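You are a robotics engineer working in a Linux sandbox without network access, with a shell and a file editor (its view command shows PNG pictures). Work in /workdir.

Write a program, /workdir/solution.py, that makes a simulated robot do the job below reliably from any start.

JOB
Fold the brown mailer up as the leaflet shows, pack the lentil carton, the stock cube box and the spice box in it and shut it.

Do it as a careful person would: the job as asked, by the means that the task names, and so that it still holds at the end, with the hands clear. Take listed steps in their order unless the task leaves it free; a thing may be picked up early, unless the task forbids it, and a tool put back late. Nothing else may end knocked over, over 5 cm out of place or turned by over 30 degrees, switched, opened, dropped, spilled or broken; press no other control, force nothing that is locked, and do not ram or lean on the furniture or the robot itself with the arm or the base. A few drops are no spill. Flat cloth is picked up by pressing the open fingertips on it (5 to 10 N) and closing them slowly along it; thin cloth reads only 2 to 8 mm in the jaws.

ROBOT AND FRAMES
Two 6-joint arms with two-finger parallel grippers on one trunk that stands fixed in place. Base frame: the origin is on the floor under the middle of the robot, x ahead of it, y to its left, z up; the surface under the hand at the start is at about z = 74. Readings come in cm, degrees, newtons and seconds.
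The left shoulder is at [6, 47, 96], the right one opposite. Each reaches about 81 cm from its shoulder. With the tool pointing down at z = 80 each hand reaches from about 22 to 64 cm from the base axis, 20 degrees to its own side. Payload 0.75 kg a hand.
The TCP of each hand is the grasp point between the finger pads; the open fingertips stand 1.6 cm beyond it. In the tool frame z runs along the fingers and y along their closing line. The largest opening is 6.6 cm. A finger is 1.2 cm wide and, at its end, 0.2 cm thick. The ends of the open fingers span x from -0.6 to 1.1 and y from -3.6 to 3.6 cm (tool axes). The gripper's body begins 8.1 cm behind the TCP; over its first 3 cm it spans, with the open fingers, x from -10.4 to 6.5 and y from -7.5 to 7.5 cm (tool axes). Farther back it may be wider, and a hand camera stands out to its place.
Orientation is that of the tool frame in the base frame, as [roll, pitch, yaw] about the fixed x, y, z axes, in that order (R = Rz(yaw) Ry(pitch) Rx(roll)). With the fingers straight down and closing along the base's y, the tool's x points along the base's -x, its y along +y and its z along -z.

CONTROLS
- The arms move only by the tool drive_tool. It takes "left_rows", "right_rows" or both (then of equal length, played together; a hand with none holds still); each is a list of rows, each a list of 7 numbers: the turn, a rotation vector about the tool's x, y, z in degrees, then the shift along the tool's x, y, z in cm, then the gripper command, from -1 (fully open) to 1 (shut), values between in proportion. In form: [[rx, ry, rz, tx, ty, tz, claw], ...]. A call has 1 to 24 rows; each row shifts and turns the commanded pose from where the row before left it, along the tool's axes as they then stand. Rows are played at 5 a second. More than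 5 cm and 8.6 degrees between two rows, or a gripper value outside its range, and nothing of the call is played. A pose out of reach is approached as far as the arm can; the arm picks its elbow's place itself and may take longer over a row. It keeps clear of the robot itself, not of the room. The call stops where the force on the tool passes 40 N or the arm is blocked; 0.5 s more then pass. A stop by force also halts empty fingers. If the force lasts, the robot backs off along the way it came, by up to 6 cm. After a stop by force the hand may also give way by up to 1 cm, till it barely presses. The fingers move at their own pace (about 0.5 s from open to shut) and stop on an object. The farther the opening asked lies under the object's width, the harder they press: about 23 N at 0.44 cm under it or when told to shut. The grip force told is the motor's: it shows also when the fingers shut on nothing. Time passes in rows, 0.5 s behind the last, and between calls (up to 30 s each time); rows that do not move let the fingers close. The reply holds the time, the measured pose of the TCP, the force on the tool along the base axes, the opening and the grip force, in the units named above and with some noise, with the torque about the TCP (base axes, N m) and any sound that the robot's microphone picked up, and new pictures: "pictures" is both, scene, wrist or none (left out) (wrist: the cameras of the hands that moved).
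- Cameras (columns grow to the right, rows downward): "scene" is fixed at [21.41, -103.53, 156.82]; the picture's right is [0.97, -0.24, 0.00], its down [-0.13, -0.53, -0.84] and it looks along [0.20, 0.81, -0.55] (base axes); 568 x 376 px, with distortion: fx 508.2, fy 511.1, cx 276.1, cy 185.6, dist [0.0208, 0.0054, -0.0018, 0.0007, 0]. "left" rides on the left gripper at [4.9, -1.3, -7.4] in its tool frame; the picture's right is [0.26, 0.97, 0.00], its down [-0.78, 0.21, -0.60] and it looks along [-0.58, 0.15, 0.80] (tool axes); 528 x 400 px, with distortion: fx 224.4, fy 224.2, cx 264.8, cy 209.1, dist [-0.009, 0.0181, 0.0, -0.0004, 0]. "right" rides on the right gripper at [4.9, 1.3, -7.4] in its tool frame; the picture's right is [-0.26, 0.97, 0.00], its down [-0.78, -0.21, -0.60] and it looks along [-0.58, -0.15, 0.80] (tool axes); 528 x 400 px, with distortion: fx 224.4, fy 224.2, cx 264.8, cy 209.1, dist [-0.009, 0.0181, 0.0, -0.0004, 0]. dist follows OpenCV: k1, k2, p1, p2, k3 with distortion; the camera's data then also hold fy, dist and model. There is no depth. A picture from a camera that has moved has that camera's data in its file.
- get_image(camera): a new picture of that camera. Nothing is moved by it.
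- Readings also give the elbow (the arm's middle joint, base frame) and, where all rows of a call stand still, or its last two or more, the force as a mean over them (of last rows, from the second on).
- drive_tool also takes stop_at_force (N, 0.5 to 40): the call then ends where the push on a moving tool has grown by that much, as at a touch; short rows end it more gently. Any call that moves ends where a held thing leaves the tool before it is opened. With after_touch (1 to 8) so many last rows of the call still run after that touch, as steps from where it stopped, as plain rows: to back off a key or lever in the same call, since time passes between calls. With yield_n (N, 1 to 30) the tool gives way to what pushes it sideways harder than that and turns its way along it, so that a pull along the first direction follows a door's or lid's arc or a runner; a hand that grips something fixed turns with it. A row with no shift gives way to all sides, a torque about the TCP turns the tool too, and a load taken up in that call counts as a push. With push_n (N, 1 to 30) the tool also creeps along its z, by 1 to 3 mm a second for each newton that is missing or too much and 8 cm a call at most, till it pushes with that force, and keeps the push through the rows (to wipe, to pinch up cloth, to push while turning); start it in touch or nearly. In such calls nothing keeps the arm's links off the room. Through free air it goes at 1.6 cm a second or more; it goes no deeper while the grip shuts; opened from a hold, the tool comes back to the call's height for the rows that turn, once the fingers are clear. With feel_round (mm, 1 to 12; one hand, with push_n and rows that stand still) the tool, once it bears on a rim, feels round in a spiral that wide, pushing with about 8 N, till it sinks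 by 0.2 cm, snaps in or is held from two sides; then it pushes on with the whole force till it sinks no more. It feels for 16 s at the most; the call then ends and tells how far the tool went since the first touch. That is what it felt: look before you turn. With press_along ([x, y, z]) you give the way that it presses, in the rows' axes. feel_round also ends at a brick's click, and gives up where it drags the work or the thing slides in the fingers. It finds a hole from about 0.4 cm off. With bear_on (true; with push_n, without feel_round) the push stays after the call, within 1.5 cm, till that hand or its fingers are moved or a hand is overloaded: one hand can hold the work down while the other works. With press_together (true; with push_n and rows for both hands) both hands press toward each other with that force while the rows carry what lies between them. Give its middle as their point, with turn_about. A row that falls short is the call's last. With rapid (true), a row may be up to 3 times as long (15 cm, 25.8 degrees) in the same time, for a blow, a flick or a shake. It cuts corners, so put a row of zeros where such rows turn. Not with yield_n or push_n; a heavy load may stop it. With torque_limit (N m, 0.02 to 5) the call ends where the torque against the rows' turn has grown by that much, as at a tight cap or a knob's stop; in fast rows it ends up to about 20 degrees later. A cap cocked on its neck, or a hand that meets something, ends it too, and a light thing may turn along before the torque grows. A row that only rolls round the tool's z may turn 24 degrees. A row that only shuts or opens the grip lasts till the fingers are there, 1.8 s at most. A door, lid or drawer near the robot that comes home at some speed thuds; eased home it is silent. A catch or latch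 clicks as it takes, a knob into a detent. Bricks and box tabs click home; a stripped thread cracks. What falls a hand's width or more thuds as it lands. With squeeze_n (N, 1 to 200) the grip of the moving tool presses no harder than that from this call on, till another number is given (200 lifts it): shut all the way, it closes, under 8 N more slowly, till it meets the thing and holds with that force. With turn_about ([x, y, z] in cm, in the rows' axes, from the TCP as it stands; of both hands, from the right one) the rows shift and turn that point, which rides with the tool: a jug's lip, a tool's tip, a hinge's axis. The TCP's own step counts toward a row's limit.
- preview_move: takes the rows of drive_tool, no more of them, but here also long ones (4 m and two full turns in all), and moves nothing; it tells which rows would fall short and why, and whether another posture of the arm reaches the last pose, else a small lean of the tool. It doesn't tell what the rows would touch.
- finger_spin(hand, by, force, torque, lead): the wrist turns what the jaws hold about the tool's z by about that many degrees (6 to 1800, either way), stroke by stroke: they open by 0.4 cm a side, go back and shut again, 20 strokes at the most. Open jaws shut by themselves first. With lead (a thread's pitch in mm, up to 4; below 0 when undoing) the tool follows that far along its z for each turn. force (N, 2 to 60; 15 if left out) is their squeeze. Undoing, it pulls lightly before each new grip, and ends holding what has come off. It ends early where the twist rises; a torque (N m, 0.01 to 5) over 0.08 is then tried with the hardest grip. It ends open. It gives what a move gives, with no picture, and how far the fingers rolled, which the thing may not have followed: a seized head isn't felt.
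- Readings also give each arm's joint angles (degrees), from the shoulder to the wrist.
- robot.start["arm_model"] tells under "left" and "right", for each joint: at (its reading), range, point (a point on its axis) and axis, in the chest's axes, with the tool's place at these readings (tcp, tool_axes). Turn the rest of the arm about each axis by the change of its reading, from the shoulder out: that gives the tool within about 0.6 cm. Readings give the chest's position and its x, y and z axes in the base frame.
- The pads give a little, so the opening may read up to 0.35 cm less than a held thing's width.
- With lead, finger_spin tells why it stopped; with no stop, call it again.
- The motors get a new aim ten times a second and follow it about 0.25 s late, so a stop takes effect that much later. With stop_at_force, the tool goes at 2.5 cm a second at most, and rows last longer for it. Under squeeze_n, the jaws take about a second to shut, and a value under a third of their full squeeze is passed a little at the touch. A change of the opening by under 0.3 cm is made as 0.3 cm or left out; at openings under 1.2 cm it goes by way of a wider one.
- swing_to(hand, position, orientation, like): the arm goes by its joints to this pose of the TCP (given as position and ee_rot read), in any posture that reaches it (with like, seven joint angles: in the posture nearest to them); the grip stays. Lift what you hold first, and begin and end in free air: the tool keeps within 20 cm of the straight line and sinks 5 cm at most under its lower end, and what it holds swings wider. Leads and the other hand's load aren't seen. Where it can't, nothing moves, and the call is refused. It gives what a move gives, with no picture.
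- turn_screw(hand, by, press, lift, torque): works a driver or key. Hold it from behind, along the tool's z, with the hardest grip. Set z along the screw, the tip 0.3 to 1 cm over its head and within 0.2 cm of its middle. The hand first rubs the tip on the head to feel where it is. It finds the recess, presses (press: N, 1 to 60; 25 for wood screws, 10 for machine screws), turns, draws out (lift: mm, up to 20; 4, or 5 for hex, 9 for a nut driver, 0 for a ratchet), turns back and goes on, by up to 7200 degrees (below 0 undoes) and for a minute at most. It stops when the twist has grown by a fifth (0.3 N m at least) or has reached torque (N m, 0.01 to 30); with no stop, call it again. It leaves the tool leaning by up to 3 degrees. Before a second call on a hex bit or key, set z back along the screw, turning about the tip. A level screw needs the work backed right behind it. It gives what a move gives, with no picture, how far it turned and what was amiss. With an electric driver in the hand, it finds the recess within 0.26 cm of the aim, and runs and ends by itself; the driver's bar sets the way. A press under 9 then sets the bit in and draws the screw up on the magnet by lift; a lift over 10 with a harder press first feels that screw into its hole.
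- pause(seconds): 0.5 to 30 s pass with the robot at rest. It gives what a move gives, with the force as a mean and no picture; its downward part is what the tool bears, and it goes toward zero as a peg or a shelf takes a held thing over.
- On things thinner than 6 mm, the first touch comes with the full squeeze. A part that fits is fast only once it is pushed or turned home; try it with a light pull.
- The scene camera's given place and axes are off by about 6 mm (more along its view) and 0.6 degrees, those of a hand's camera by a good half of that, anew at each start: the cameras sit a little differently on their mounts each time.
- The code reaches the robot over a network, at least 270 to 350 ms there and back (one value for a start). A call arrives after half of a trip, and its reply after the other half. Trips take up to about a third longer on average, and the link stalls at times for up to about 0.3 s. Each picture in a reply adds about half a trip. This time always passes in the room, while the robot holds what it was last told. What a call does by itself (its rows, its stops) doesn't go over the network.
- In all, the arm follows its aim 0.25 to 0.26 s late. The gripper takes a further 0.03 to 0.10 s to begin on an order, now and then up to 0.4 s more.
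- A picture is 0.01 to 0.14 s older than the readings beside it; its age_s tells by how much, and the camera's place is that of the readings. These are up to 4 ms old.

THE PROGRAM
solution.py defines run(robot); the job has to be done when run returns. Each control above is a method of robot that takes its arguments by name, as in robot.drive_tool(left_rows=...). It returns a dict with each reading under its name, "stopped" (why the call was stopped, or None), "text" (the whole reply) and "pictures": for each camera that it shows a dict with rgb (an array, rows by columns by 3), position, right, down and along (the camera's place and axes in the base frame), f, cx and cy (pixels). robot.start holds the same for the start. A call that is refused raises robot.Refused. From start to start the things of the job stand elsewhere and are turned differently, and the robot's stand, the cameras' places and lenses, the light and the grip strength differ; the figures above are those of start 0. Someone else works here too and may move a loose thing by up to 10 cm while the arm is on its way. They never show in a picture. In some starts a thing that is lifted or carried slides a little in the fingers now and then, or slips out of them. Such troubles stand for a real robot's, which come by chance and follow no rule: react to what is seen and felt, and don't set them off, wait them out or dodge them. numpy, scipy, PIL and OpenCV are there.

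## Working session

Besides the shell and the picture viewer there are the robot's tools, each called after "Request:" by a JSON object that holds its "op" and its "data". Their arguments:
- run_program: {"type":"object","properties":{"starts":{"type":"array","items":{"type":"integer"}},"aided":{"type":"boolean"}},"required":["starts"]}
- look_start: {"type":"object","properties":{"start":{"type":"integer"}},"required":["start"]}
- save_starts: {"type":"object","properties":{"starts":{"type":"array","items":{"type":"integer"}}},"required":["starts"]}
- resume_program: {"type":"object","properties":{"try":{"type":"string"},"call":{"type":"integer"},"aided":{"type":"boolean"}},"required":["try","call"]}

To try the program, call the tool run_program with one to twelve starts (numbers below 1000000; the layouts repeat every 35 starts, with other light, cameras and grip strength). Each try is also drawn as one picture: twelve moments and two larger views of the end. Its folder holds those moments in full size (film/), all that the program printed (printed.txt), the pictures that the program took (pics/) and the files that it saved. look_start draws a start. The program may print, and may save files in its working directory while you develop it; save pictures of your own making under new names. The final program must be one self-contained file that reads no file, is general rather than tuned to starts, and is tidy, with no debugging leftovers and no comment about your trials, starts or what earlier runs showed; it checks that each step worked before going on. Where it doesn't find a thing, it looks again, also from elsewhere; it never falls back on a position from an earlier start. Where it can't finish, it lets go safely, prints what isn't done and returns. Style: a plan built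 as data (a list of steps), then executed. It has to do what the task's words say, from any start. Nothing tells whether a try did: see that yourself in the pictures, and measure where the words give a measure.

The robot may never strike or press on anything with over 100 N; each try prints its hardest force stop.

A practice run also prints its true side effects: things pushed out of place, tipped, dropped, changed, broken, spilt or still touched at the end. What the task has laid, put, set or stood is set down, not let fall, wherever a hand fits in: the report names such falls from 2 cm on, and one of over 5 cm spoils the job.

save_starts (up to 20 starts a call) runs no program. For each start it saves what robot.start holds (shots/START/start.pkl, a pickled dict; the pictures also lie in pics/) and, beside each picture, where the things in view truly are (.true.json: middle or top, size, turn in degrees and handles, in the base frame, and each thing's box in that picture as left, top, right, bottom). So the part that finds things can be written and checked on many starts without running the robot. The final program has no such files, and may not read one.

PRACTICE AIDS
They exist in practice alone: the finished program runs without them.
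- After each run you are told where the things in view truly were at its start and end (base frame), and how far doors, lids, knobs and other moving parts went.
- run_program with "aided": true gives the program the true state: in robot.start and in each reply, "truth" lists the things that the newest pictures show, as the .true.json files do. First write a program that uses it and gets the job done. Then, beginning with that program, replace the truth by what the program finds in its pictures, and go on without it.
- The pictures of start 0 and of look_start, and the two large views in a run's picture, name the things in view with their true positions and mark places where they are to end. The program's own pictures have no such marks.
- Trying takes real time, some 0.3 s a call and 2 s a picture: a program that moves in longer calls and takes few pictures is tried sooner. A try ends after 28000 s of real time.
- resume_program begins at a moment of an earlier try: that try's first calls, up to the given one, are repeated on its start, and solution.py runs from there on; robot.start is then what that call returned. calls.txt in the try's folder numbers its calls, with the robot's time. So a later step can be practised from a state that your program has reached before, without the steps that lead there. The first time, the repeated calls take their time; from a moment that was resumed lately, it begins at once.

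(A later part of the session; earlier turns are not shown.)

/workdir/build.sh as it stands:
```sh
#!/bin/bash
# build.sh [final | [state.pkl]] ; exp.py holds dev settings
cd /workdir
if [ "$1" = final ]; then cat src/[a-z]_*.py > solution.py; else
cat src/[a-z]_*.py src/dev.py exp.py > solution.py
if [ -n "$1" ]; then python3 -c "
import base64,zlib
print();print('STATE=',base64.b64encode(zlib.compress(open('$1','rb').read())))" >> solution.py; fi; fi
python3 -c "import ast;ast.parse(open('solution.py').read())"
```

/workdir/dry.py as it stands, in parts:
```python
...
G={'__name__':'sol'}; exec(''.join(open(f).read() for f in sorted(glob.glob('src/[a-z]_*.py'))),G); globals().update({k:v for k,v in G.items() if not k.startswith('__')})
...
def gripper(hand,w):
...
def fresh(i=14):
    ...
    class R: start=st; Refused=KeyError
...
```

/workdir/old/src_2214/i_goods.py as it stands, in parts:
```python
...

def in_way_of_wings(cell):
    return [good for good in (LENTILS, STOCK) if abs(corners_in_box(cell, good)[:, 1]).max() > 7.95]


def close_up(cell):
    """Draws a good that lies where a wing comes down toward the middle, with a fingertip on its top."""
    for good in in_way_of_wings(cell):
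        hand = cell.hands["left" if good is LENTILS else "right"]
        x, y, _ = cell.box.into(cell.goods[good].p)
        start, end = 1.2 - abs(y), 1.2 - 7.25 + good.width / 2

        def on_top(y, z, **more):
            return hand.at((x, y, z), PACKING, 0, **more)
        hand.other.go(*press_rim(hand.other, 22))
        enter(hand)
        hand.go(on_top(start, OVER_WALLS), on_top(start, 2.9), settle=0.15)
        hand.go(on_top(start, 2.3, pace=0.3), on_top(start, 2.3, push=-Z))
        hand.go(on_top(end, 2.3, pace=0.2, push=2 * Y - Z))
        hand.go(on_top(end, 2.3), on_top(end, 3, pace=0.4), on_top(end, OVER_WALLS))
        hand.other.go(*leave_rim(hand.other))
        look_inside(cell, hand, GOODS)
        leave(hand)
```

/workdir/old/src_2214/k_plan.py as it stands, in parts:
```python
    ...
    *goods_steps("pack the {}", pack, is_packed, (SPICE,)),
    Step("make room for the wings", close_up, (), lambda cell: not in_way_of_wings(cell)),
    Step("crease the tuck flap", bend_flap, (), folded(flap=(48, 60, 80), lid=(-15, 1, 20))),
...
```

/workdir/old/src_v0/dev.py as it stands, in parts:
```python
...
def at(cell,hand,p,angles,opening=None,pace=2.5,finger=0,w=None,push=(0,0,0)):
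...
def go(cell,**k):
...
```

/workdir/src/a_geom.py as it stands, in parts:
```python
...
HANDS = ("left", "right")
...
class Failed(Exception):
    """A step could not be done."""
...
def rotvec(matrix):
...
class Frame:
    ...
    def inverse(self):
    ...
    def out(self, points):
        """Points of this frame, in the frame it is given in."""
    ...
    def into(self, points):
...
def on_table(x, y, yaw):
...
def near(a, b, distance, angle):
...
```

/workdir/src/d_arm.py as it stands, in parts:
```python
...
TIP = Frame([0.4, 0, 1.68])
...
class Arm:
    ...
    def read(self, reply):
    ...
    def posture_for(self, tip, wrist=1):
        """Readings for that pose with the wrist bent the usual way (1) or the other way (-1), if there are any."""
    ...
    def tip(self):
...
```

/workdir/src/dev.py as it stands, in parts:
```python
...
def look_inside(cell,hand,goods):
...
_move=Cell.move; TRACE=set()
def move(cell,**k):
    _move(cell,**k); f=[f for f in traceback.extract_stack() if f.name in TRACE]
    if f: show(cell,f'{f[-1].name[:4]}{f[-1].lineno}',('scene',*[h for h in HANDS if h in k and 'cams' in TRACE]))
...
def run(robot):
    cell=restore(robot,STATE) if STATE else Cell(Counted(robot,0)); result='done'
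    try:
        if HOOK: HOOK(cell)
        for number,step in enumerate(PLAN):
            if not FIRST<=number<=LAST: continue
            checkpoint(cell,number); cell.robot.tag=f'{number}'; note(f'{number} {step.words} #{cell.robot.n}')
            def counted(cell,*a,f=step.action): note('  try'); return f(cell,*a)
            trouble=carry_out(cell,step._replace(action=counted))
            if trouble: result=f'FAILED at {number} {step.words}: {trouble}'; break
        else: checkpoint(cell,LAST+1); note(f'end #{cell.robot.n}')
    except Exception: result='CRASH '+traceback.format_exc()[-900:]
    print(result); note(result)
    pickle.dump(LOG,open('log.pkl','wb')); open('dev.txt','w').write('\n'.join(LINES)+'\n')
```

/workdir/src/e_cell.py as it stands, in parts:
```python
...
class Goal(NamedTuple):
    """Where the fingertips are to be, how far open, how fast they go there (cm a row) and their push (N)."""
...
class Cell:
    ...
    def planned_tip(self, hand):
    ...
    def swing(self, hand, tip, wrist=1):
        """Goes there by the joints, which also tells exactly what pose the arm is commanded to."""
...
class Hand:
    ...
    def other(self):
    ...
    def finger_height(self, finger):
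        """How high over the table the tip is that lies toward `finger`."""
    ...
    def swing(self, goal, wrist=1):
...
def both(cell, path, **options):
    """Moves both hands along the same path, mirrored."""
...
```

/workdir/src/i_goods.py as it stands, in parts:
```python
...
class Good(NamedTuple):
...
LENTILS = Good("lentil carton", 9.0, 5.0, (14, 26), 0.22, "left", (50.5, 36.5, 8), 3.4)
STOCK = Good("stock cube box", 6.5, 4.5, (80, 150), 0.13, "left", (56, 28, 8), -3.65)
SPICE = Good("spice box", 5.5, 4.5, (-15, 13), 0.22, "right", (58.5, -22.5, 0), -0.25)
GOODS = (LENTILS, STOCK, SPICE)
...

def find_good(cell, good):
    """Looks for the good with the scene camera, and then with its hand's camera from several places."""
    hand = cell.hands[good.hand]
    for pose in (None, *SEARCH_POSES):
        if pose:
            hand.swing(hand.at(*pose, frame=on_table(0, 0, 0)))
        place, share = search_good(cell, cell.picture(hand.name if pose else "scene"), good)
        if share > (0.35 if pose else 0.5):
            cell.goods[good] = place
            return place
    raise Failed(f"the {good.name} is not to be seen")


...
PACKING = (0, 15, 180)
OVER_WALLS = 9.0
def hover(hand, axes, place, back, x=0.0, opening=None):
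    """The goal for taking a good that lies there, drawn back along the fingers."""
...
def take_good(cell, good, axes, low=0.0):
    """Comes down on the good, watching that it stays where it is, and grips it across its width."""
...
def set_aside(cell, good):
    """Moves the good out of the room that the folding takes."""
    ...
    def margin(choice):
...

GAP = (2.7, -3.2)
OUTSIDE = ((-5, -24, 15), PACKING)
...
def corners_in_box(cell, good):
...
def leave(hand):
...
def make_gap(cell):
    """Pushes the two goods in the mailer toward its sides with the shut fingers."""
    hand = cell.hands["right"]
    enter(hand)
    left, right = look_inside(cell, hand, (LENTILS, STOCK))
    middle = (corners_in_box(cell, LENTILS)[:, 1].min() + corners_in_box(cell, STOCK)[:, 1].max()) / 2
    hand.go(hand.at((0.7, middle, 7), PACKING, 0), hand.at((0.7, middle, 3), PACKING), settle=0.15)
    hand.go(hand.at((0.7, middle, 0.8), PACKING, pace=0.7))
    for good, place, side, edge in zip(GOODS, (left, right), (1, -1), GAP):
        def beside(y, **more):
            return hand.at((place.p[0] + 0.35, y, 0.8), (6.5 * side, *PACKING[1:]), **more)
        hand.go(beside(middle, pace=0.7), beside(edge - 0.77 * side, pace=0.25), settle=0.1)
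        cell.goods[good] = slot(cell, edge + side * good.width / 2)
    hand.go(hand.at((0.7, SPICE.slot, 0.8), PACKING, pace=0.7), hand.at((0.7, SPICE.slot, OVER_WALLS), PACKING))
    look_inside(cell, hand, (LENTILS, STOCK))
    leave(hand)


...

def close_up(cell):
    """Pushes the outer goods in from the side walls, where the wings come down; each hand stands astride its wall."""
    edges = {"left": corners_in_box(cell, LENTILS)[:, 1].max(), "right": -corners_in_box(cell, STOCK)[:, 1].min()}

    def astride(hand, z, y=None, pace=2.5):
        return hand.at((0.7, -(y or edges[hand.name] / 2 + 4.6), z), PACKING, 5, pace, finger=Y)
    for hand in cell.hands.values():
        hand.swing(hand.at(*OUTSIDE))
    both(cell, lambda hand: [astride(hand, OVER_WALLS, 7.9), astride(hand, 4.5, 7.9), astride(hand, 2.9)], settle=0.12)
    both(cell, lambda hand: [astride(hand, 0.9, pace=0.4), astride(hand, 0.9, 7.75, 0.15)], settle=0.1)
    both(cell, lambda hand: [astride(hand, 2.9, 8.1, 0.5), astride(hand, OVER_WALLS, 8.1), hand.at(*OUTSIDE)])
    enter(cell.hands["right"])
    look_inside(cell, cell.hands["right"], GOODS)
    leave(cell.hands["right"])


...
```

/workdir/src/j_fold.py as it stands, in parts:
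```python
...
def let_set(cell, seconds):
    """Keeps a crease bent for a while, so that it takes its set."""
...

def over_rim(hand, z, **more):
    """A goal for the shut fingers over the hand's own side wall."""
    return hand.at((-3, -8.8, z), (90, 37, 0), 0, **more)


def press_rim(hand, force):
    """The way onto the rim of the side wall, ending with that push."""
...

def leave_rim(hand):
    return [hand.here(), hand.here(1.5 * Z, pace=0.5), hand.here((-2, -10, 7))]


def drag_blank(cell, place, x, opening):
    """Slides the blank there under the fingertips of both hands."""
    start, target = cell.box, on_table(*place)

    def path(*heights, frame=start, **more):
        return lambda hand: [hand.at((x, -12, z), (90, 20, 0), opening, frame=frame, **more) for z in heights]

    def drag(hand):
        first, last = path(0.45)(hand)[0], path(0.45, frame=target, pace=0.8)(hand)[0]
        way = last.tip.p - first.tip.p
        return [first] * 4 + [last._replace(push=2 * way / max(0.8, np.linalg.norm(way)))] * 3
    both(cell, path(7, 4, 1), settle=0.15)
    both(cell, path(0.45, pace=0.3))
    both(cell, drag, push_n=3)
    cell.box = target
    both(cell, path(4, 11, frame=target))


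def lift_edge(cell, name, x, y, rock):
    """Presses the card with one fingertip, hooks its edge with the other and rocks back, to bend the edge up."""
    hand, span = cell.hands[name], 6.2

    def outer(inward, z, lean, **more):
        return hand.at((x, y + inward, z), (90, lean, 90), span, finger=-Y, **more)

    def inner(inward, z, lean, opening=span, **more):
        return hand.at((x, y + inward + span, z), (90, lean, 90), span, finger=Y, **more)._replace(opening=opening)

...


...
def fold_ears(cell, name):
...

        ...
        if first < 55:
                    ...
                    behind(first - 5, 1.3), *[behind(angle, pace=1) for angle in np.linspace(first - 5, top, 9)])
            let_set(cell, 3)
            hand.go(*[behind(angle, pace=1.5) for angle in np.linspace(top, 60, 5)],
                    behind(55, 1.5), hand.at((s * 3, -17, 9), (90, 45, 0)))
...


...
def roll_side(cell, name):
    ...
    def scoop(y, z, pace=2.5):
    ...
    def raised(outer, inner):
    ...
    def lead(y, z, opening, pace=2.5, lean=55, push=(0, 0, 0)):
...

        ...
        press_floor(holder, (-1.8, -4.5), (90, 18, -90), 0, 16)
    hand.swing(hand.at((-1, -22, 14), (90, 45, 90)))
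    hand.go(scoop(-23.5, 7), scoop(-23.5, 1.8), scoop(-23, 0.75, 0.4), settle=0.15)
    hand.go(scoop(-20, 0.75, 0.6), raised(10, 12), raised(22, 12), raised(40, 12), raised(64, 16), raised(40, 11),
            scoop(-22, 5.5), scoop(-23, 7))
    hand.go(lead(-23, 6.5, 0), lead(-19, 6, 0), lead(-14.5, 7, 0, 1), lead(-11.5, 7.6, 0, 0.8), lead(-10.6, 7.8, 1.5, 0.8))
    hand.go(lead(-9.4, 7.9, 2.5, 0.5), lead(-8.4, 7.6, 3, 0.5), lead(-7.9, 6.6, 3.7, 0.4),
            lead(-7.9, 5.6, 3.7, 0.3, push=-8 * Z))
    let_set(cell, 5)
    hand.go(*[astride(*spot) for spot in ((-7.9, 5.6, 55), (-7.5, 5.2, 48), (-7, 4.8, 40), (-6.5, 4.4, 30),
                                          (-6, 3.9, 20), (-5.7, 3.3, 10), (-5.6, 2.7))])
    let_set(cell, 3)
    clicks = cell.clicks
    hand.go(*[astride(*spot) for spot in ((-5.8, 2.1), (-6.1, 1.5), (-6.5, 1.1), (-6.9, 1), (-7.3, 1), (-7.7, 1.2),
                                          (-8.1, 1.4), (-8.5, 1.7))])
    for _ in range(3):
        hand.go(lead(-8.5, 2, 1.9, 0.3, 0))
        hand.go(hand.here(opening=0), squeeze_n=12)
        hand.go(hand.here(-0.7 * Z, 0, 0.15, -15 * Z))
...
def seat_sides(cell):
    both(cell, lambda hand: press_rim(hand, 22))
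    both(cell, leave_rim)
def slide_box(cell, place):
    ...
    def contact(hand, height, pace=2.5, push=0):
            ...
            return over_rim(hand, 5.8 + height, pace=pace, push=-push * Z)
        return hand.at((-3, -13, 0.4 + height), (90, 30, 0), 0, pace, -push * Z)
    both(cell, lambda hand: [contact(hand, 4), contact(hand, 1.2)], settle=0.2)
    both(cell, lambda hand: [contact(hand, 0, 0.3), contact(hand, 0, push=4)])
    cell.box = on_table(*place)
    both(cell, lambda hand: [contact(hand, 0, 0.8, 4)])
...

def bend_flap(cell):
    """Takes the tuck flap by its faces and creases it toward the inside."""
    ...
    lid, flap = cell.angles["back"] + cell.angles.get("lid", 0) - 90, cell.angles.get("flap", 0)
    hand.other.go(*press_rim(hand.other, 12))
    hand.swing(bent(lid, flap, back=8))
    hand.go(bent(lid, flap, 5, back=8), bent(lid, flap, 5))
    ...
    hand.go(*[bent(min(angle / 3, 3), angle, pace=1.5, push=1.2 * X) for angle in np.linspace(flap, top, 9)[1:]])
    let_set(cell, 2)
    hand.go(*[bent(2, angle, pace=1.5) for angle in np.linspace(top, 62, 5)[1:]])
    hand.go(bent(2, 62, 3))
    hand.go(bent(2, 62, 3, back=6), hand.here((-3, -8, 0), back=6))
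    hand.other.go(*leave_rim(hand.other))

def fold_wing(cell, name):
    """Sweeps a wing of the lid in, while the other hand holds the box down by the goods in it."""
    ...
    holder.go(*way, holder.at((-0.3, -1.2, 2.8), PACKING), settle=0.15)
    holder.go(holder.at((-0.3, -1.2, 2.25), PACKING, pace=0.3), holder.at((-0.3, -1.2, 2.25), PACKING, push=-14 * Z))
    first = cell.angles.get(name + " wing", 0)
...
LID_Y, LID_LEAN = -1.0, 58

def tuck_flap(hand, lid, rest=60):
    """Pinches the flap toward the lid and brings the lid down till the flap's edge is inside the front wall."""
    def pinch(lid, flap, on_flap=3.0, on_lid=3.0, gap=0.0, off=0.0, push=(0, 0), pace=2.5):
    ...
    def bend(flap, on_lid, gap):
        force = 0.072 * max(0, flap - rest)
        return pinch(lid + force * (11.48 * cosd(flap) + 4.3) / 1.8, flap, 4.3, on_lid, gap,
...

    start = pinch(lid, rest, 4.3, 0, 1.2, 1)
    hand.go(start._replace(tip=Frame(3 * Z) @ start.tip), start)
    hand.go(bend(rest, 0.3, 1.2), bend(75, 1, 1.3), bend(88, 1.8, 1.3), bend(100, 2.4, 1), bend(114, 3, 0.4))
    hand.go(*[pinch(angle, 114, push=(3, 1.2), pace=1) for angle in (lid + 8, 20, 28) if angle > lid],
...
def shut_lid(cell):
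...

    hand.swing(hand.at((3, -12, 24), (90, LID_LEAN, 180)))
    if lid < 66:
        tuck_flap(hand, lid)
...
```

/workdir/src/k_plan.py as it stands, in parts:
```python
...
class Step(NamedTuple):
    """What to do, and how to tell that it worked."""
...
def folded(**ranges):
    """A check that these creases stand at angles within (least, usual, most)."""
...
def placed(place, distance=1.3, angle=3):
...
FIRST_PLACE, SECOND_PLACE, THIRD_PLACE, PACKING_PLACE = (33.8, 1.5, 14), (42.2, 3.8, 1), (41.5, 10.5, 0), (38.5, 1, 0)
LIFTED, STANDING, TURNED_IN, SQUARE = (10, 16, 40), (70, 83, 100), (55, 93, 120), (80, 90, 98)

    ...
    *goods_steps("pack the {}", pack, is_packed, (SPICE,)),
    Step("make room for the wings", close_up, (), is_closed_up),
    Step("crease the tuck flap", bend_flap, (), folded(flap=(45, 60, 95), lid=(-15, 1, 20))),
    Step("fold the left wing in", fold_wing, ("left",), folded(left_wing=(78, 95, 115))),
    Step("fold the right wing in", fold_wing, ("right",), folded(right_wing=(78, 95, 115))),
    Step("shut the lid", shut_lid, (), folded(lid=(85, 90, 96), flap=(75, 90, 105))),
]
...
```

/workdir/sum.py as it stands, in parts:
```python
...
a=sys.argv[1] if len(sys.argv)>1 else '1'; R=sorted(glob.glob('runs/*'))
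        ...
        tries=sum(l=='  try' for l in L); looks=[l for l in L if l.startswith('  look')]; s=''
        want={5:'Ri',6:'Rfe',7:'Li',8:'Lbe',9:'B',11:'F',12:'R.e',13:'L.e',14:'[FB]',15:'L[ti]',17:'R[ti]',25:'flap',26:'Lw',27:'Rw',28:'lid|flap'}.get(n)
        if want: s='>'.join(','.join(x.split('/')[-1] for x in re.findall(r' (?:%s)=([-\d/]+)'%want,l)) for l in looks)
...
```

View /workdir/v/a.png

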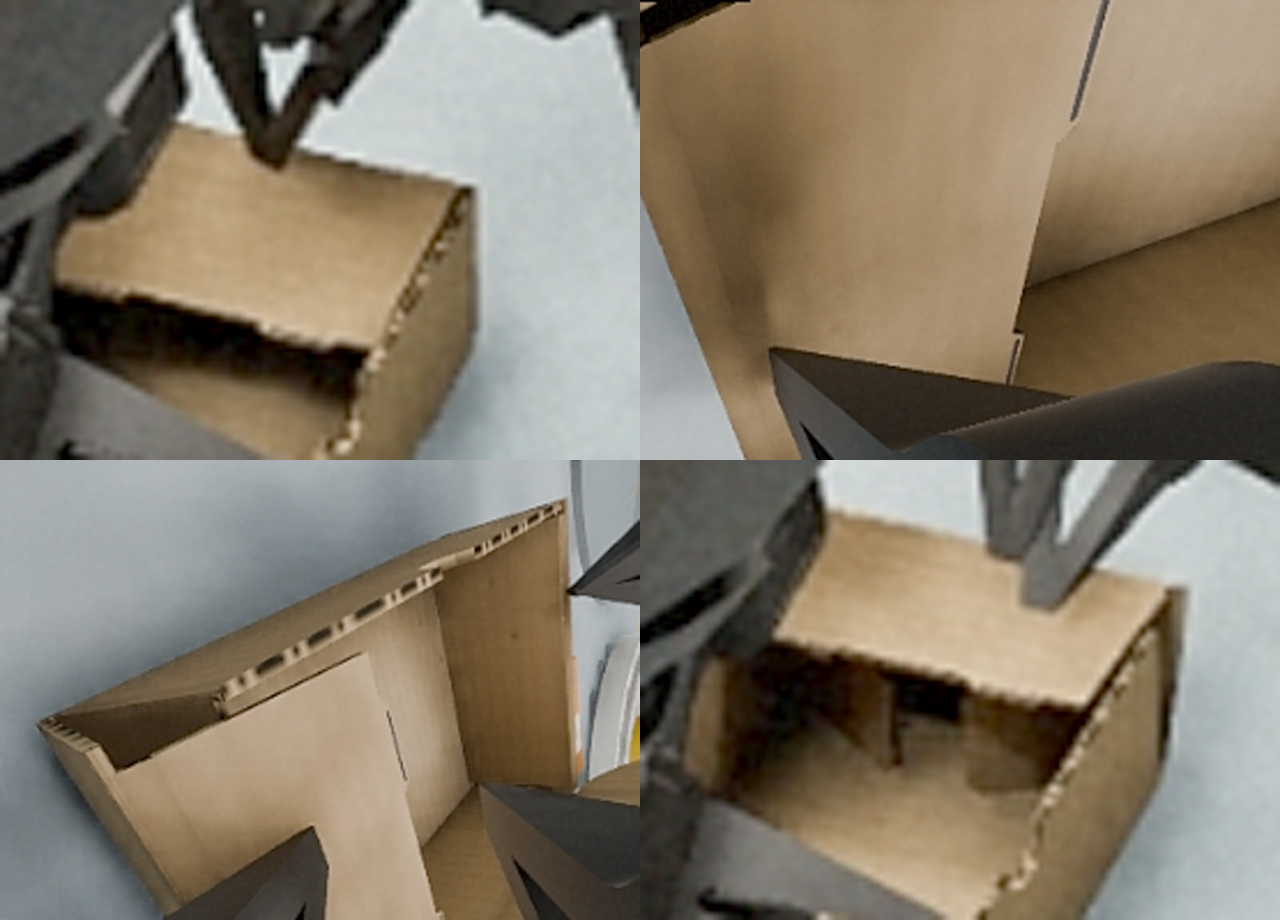

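```bash
cd /workdir && python3 - <<'EOF'
p='src/j_fold.py'; s=open(p).read()
old=s[s.index("    start, target = cell.box, on_table(*place)"):s.index("def lift_edge")]
new='''    start, target = cell.box, on_table(*place)

    def path(*heights, frame=start, **more):
        return lambda hand: [hand.at((x, -12, z), (90, 20, 0), opening, frame=frame, **more) for z in heights]

    def drag(hand):
        first, last = (path(0.45, frame=frame, pace=0.6, push=-6 * Z)(hand)[0] for frame in (start, target))
        way = last.tip.p - first.tip.p
        return [first, last._replace(push=last.push + 2 * way / max(0.8, np.linalg.norm(way)))]
    both(cell, path(7, 4, 1), settle=0.15)
    both(cell, path(0.45, pace=0.3))
    both(cell, drag)
    cell.box = target
    both(cell, path(0.45, 4, 11, frame=target))


'''
s=s.replace(old,new)
old=s[s.index("    hand.swing(hand.at((-1, -22, 14), (90, 45, 90)))"):s.index("    let_set(cell, 3)\n    clicks")]
new='''    hand.swing(hand.at((-1, -22, 14), (90, 45, 90)))
    if cell.angles.get(name + " outer", 0) < 38:
        hand.go(scoop(-23.5, 7), scoop(-23.5, 1.8), scoop(-23, 0.75, 0.4), settle=0.15)
        hand.go(scoop(-20, 0.75, 0.6), raised(10, 12), raised(22, 12), raised(40, 12), raised(64, 16), raised(40, 11),
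                scoop(-22, 5.5), scoop(-23, 7))
        hand.go(lead(-23, 6.5, 0), lead(-19, 6, 0), lead(-14.5, 7, 0, 1), lead(-11.5, 7.6, 0, 0.8),
                lead(-10.6, 7.8, 1.5, 0.8))
        hand.go(lead(-9.4, 7.9, 2.5, 0.5), lead(-8.4, 7.7, 3, 0.5))
    else:
        hand.go(lead(-17, 7.9, 5.5), lead(-13, 7.9, 5.5, 1), lead(-9.5, 8.6, 5, 0.6), lead(-7.2, 8.2, 5, 0.4))
    hand.go(lead(-7.3, 6.8, 3.9, 0.4, 46), lead(-7.3, 5.4, 3.9, 0.3, 46, -8 * Z))
    let_set(cell, 5)
    if hand.finger_height(Y) > 5.9:
        raise Failed(f"the {name} side does not fold in")
    hand.go(*[astride(*spot) for spot in ((-7.3, 5.1, 46), (-7, 4.8, 40), (-6.5, 4.4, 30), (-6, 3.9, 20),
                                          (-5.7, 3.3, 10), (-5.6, 2.7))])
'''
s=s.replace(old,new)
s=s.replace("press_rim(hand, 22))","press_rim(hand, 15))")
s=s.replace('''        return hand.at((-3, -13, 0.4 + height), (90, 30, 0), 0, pace, -push * Z)
''','''        return hand.at((-3, -13, 0.4 + height), (90, 30, 0), 0, pace, -push * Z)
    if near(cell.box, on_table(*place), 1, 2.5):
        return
''')
s=s.replace("PACKING, push=-14 * Z))","PACKING, push=-22 * Z))")
s=s.replace('''    let_set(cell, 2)
''','''    let_set(cell, 2)
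    if hand.arm.width < 0.08:
        raise Failed("the flap has slid out of the fingers")
    cell.angles["flap"] = cell.locked["flap"] = FLAP_REST
''')
s=s.replace("def bend_flap(cell):","FLAP_REST = 60\n\n\ndef bend_flap(cell):")
s=s.replace("def tuck_flap(hand, lid, rest=60):","def tuck_flap(hand, lid):").replace("max(0, flap - rest)","max(0, flap - FLAP_REST)").replace("pinch(lid, rest, 4.3","pinch(lid, FLAP_REST, 4.3").replace("bend(rest, 0.3","bend(FLAP_REST, 0.3")
s=s.replace('''    hand.swing(hand.at((3, -12, 24), (90, LID_LEAN, 180)))
''','''    cell.locked.pop("flap", None)
    hand.swing(hand.at((3, -12, 24), (90, LID_LEAN, 180)))
''')
open(p,'w').write(s)

p='src/i_goods.py'; s=open(p).read()
old=s[s.index('def close_up(cell):'):]
new='''def in_way_of_wings(cell):
    """The goods that lie where a wing comes down, each with the y of its outer edge."""
    edges = {good: abs(corners_in_box(cell, good)[:, 1]).max() for good in (LENTILS, STOCK)}
    return {good: edge for good, edge in edges.items() if edge > 7.55}


def close_up(cell):
    """Pushes those goods in from the side wall, with the hand astride it."""
    for good, edge in in_way_of_wings(cell).items():
        hand = cell.hands["left" if good is LENTILS else "right"]
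        x, gap = cell.box.into(cell.goods[good].p)[0] + 0.35, edge / 2 + 4.6

        def astride(y, z, pace=2.5):
            return hand.at((x, -y, z), (6.5, *PACKING[1:]), 5, pace, finger=Y)
        hand.other.go(*press_rim(hand.other, 12))
        hand.swing(hand.at(*OUTSIDE))
        hand.go(astride(7.9, OVER_WALLS), astride(7.9, 4.5), astride(gap, 2.9), settle=0.12)
        hand.go(astride(gap, 0.9, 0.4), astride(7.8, 0.9, 0.15), settle=0.1)
        hand.go(astride(8.1, 2.9, 0.5), astride(8.1, OVER_WALLS))
        hand.other.go(*leave_rim(hand.other))
        look_inside(cell, hand, GOODS)
        leave(hand)

'''
s=s.replace(old,new)
s=s.replace("GAP = (2.7, -3.2)","GAP = (2.3, -3.5)")
s=s.replace('''    hand.go(hand.at((0.7, middle, 7), PACKING, 0)''','''    hand.other.go(*press_rim(hand.other, 12))
    hand.go(hand.at((0.7, middle, 7), PACKING, 0)''')
s=s.replace('''hand.at((0.7, SPICE.slot, OVER_WALLS), PACKING))
''','''hand.at((0.7, SPICE.slot, OVER_WALLS), PACKING))
    hand.other.go(*leave_rim(hand.other))
''')
s=s.replace("(58.5, -22.5, 0), -0.25)","(58.5, -22.5, 0), -0.6)")
s=s.replace('''    find_good(cell, good)
    take_good(cell, good, PACKING, low)
''','''    lying = find_good(cell, good)
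    if min(hand.arm.margin(hover(hand, PACKING, lying, back).tip) for back in (0, 12)) < 1:
        set_aside(cell, good)
    take_good(cell, good, PACKING, low)
''')
open(p,'w').write(s)

p='src/k_plan.py'; s=open(p).read()
s=s.replace("is_closed_up","lambda cell: not in_way_of_wings(cell)")
s=s.replace('''    Step("crease the tuck flap", bend_flap, (), folded(flap=(45, 60, 95), lid=(-15, 1, 20))),''','''    Step("crease the tuck flap", bend_flap, (), lambda cell: folded(lid=(-15, 1, 20))(cell) and "flap" in cell.locked),''')
s=s.replace('''    Step("shut the lid"''','''    Step("slide the box to the right", slide_box, (SHUTTING_PLACE,), placed(SHUTTING_PLACE, 1.5, 4), 4),
    Step("shut the lid"''')
s=s.replace("LIFTED, STANDING","SHUTTING_PLACE = (38.5, 1, 0)\nLIFTED, STANDING")
open(p,'w').write(s)

p='src/dev.py'; s=open(p).read()
s=s.replace('''def move(cell,**k):
    _move(cell,**k); f=''','''MOVES=[]
def move(cell,**k):
    try: _move(cell,**k)
    finally:
        if cell.box is not None: MOVES.append(f"#{cell.robot.n} "+' '.join(f'{f.name}:{f.lineno}' for f in [f for f in traceback.extract_stack() if f.name not in('go','move','both')][-1:])+' '+' '.join(f"{h[0]} {cell.box.into(a.tip.p)} e{cell.box.R.T@(a.tip.p-cell.planned_tip(h).p)} r{np.linalg.norm(rotvec(a.tip.R.T@cell.planned_tip(h).R)):.0f} w{a.width} F{(cell.box.R.T@a.force).round(0)}" for h,a in cell.arms.items() if h in k or a.push.any()))
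    f=''')
s=s.replace("open('dev.txt','w')","open('moves.txt','w').write('\\n'.join(MOVES)+'\\n'); open('dev.txt','w')")
open(p,'w').write(s)
EOF
sed -i "s/28:'lid|flap'/29:'lid|flap'/; s/25:'flap',//" sum.py
python3 dry.py 14 | tail -9
cat > t15.py <<'EOF'
from dry import *
import dry
def margins(place,step,angles):
    c=fresh(14); c.box=on_table(*place); c.angles=dict(angles); worst=[99]
    def mv(settle=0,**k):
        for h in HANDS:
            for g in k.get(h,()):
                worst[0]=min(worst[0],c.arms[h].margin(g.tip)); j=c.arms[h].posture_for(g.tip)
                if j is not None: c.arms[h].aim=c.arms[h].joints=j
    c.move=mv; c.swing=lambda h,tip,w=1: mv(**{h:[Goal(tip)]}); G['let_set']=lambda *a:None
    step(c); return int(worst[0])
A={'back':90,'lid':1,'flap':60,'left outer':90,'right outer':90}
for x in (37,38.5,40,42):
    for y in (-2,1,3):
        print(x,y,[[margins((x,y,yaw),f,A) for yaw in (-7,-3,0,4,8)] for f in (shut_lid,)],[margins((x,y,0),f,A) for f in (bend_flap,lambda c:fold_wing(c,'left'),lambda c:fold_wing(c,'right'))])
EOF
python3 t15.py
```

```text
14 15 roll the left side in  l.rail-lenti:0.7[1468] l.stalk-card:0.3[1480] hands:0.8[1480]
14 17 roll the right side in  r.stalk-card:0.2[1480]
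14 22 make room between them  hands:0.2[1236] r.finger-lenti:0.0[1242] r.finger-stock:0.0[1242]
14 23 pack the spice box  r.finger-lenti:0.2[1133] r.finger-stock:0.2[1133]
14 24 make room for the wings False r.finger-stock:0.0[1271]
14 26 fold the left wing in  r.finger-spice:0.0[1566] hands:2.4[1569] r.cam-card:0.5[1575]
14 27 fold the right wing in  l.finger-spice:0.0[1566] hands:2.4[1569] l.cam-card:0.5[1575]
14 28 slide the box to the rig  card-lenti:0.1[] card-stock:0.1[] card-spice:0.1[]
14 29 shut the lid  r.rail-card:0.1[1622] r.cam-card:0.6[1599]
37 -2 [[-37, -28, -21, -12, -4]] [-22, 12, 12]
37 1 [[-36, -31, -24, -14, -6]] [-25, 12, 12]
37 3 [[-38, -32, -25, -16, -7]] [-27, 13, 13]
38.5 -2 [[-33, -24, -18, -9, 0]] [-20, 18, 17]
38.5 1 [[-37, -27, -20, -11, -2]] [-23, 18, 18]
38.5 3 [[-39, -29, -22, -12, -3]] [-25, 15, 17]
40 -2 [[-30, -21, -14, -6, 2]] [-18, 18, 16]
40 1 [[-34, -24, -17, -8, 0]] [-21, 18, 19]
40 3 [[-36, -26, -18, -9, 0]] [-23, 14, 17]
42 -2 [[-26, -17, -10, -1, 6]] [-15, 19, 13]
42 1 [[-29, -19, -12, -3, 4]] [-19, 15, 19]
42 3 [[-31, -21, -14, -4, 4]] [-21, 11, 18]
```

```bash
cd /workdir && cat > t15.py <<'EOF'
from dry import *
def margins(place,step,angles):
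    c=fresh(14); c.box=on_table(*place); c.angles=dict(angles); worst=[(99,)]
    def mv(settle=0,**k):
        for h in HANDS:
            for g in k.get(h,()):
                a=c.arms[h]; j=a.posture_for(g.tip)
                if j is None: worst[0]=(-1,'none'); continue
                m=np.r_[np.minimum(j-a.limits[:,0],a.limits[:,1]-j),j[4]]; worst[0]=min(worst[0],(int(m.min()),'j%d'%(m.argmin()+1)))
                a.aim=a.joints=j
    c.move=mv; c.swing=lambda h,tip,w=1: mv(**{h:[Goal(tip)]}); G['let_set']=lambda *a:None
    step(c); return '%d%s'%worst[0]
A={'back':90,'lid':1,'flap':60,'left outer':90,'right outer':90}
print(fresh(14).arms['right'].limits.T)
for x in (37,38.5,40,42):
    for y in (-2,1,3):
        print(x,y,[[margins((x,y,yaw),f,A) for yaw in (-7,-3,0,4,8)] for f in (shut_lid,)],[margins((x,y,0),f,A) for f in (bend_flap,lambda c:fold_wing(c,'left'),lambda c:fold_wing(c,'right'))])
EOF
python3 t15.py; python3 - <<'EOF'
import os; os.chdir('/workdir')
from dry import *
c=fresh(14); c.box=on_table(38.5,1,0); L,R=c.hands['left'],c.hands['right']
def pts(h,g,w): return {k:(g.tip@TIP.inverse()).out(p) for k,p in gripper(h.name,w).items()}
for name,hold in (('rim',over_rim(L,6.3)),('rim45',L.at((-3,-8.8,6.3),(90,48,0))),('rim front',L.at((-4.5,-8.8,6.3),(60,45,0))),('rim55',L.at((-3,-8.8,6.3),(90,55,0)))):
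  for g in (R.at((-1.5,0,11),PACKING),R.at((0.7,0,7),PACKING),R.at((0.7,1.6,0.8),(6.5,15,180)),R.at((0.7,-0.6,9),PACKING)):
    a,b=pts(L,hold,0),pts(R,g,0); print(name,min((round(float(cKDTree(p).query(q)[0].min()),1),k,l) for k,p in a.items() for l,q in b.items()),int(L.arm.margin(hold.tip)),end='; ')
  print()
EOF
```

```text
[[-175. -104.    2. -175. -105. -175.]
 [ 175.   70.  178.  175.  126.  175.]]
37 -2 [['2j4', '11j4', '18j4', '27j4', '26j2']] ['17j4', '18j7', '19j2']
37 1 [['-1none', '8j4', '15j4', '25j4', '23j2']] ['14j4', '21j2', '19j7']
37 3 [['-1none', '7j4', '14j4', '23j4', '20j2']] ['12j4', '17j2', '17j7']
38.5 -2 [['6j4', '15j4', '21j4', '27j2', '23j2']] ['19j4', '18j7', '17j2']
38.5 1 [['2j4', '12j4', '19j4', '23j2', '20j2']] ['16j4', '19j2', '19j7']
38.5 3 [['0j4', '10j4', '17j4', '21j2', '17j2']] ['14j4', '15j2', '17j7']
40 -2 [['9j4', '18j4', '25j4', '24j2', '20j2']] ['21j4', '18j7', '16j2']
40 1 [['5j4', '15j4', '22j4', '20j2', '16j2']] ['18j4', '18j2', '19j7']
40 3 [['3j4', '13j4', '21j4', '18j2', '13j2']] ['16j4', '14j2', '17j7']
42 -2 [['13j4', '22j4', '24j2', '20j2', '16j2']] ['24j4', '19j7', '13j2']
42 1 [['10j4', '20j4', '20j2', '16j2', '10j2']] ['20j4', '15j2', '19j2']
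42 3 [['8j4', '18j4', '17j2', '12j2', '4j2']] ['18j4', '11j2', '18j7']
rim (0.3, 'stalk', 'rail') 31; rim (0.3, 'stalk', 'rail') 31; rim (0.8, 'finger', 'rail') 31; rim (0.3, 'stalk', 'rail') 31; 
rim45 (1.4, 'stalk', 'rail') 37; rim45 (1.4, 'stalk', 'rail') 37; rim45 (1.5, 'finger', 'rail') 37; rim45 (2.0, 'stalk', 'rail') 37; 
rim front (0.4, 'stalk', 'rail') -17; rim front (0.8, 'stalk', 'rail') -17; rim front (0.7, 'finger', 'rail') -17; rim front (0.7, 'stalk', 'rail') -17; 
rim55 (3.1, 'stalk', 'rail') 32; rim55 (3.1, 'stalk', 'rail') 32; rim55 (1.9, 'finger', 'rail') 32; rim55 (3.7, 'stalk', 'rail') 32; 
```

```bash
cd /workdir && python3 - <<'EOF'
p='src/j_fold.py'; s=open(p).read()
old=s[s.index("def over_rim("):s.index("def leave_rim")]
new='''def over_rim(hand, z, lean=37, **more):
    """A goal for the shut fingers over the hand's own side wall."""
    return hand.at((-3, -8.8, z), (90, lean, 0), 0, **more)


def press_rim(hand, force, lean=37):
    """The way onto the rim of the side wall, ending with that push."""
    return [over_rim(hand, 9, lean), over_rim(hand, 7.2, lean), over_rim(hand, 5.9, lean, pace=0.3),
            over_rim(hand, 5.9, lean, push=-force * Z)]


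'''
s=s.replace(old,new); open(p,'w').write(s)
p='src/i_goods.py'; s=open(p).read()
s=s.replace('''    hand.other.go(*press_rim(hand.other, 12))
    hand.go(hand.at((0.7, middle, 7)''','''    hand.other.go(*press_rim(hand.other, 12, 55))
    hand.go(hand.at((0.7, middle, 7)''')
open(p,'w').write(s)
p='src/k_plan.py'; s=open(p).read()
s=s.replace("SHUTTING_PLACE = (38.5, 1, 0)\n","").replace('"slide the box to the right", slide_box, (SHUTTING_PLACE,), placed(SHUTTING_PLACE, 1.5, 4), 4','"set the box straight", slide_box, (PACKING_PLACE,), placed(PACKING_PLACE, 1.5, 4), 4')
open(p,'w').write(s)
EOF
python3 dry.py 14 | grep " 2[24] "; echo "TRACE={'roll_side'}" > exp.py; ./build.sh
```

```text
14 22 make room between them  r.finger-lenti:0.0[1242] r.finger-stock:0.0[1242] hands:2.1[1242]
14 24 make room for the wings False r.finger-stock:0.0[1271]
```

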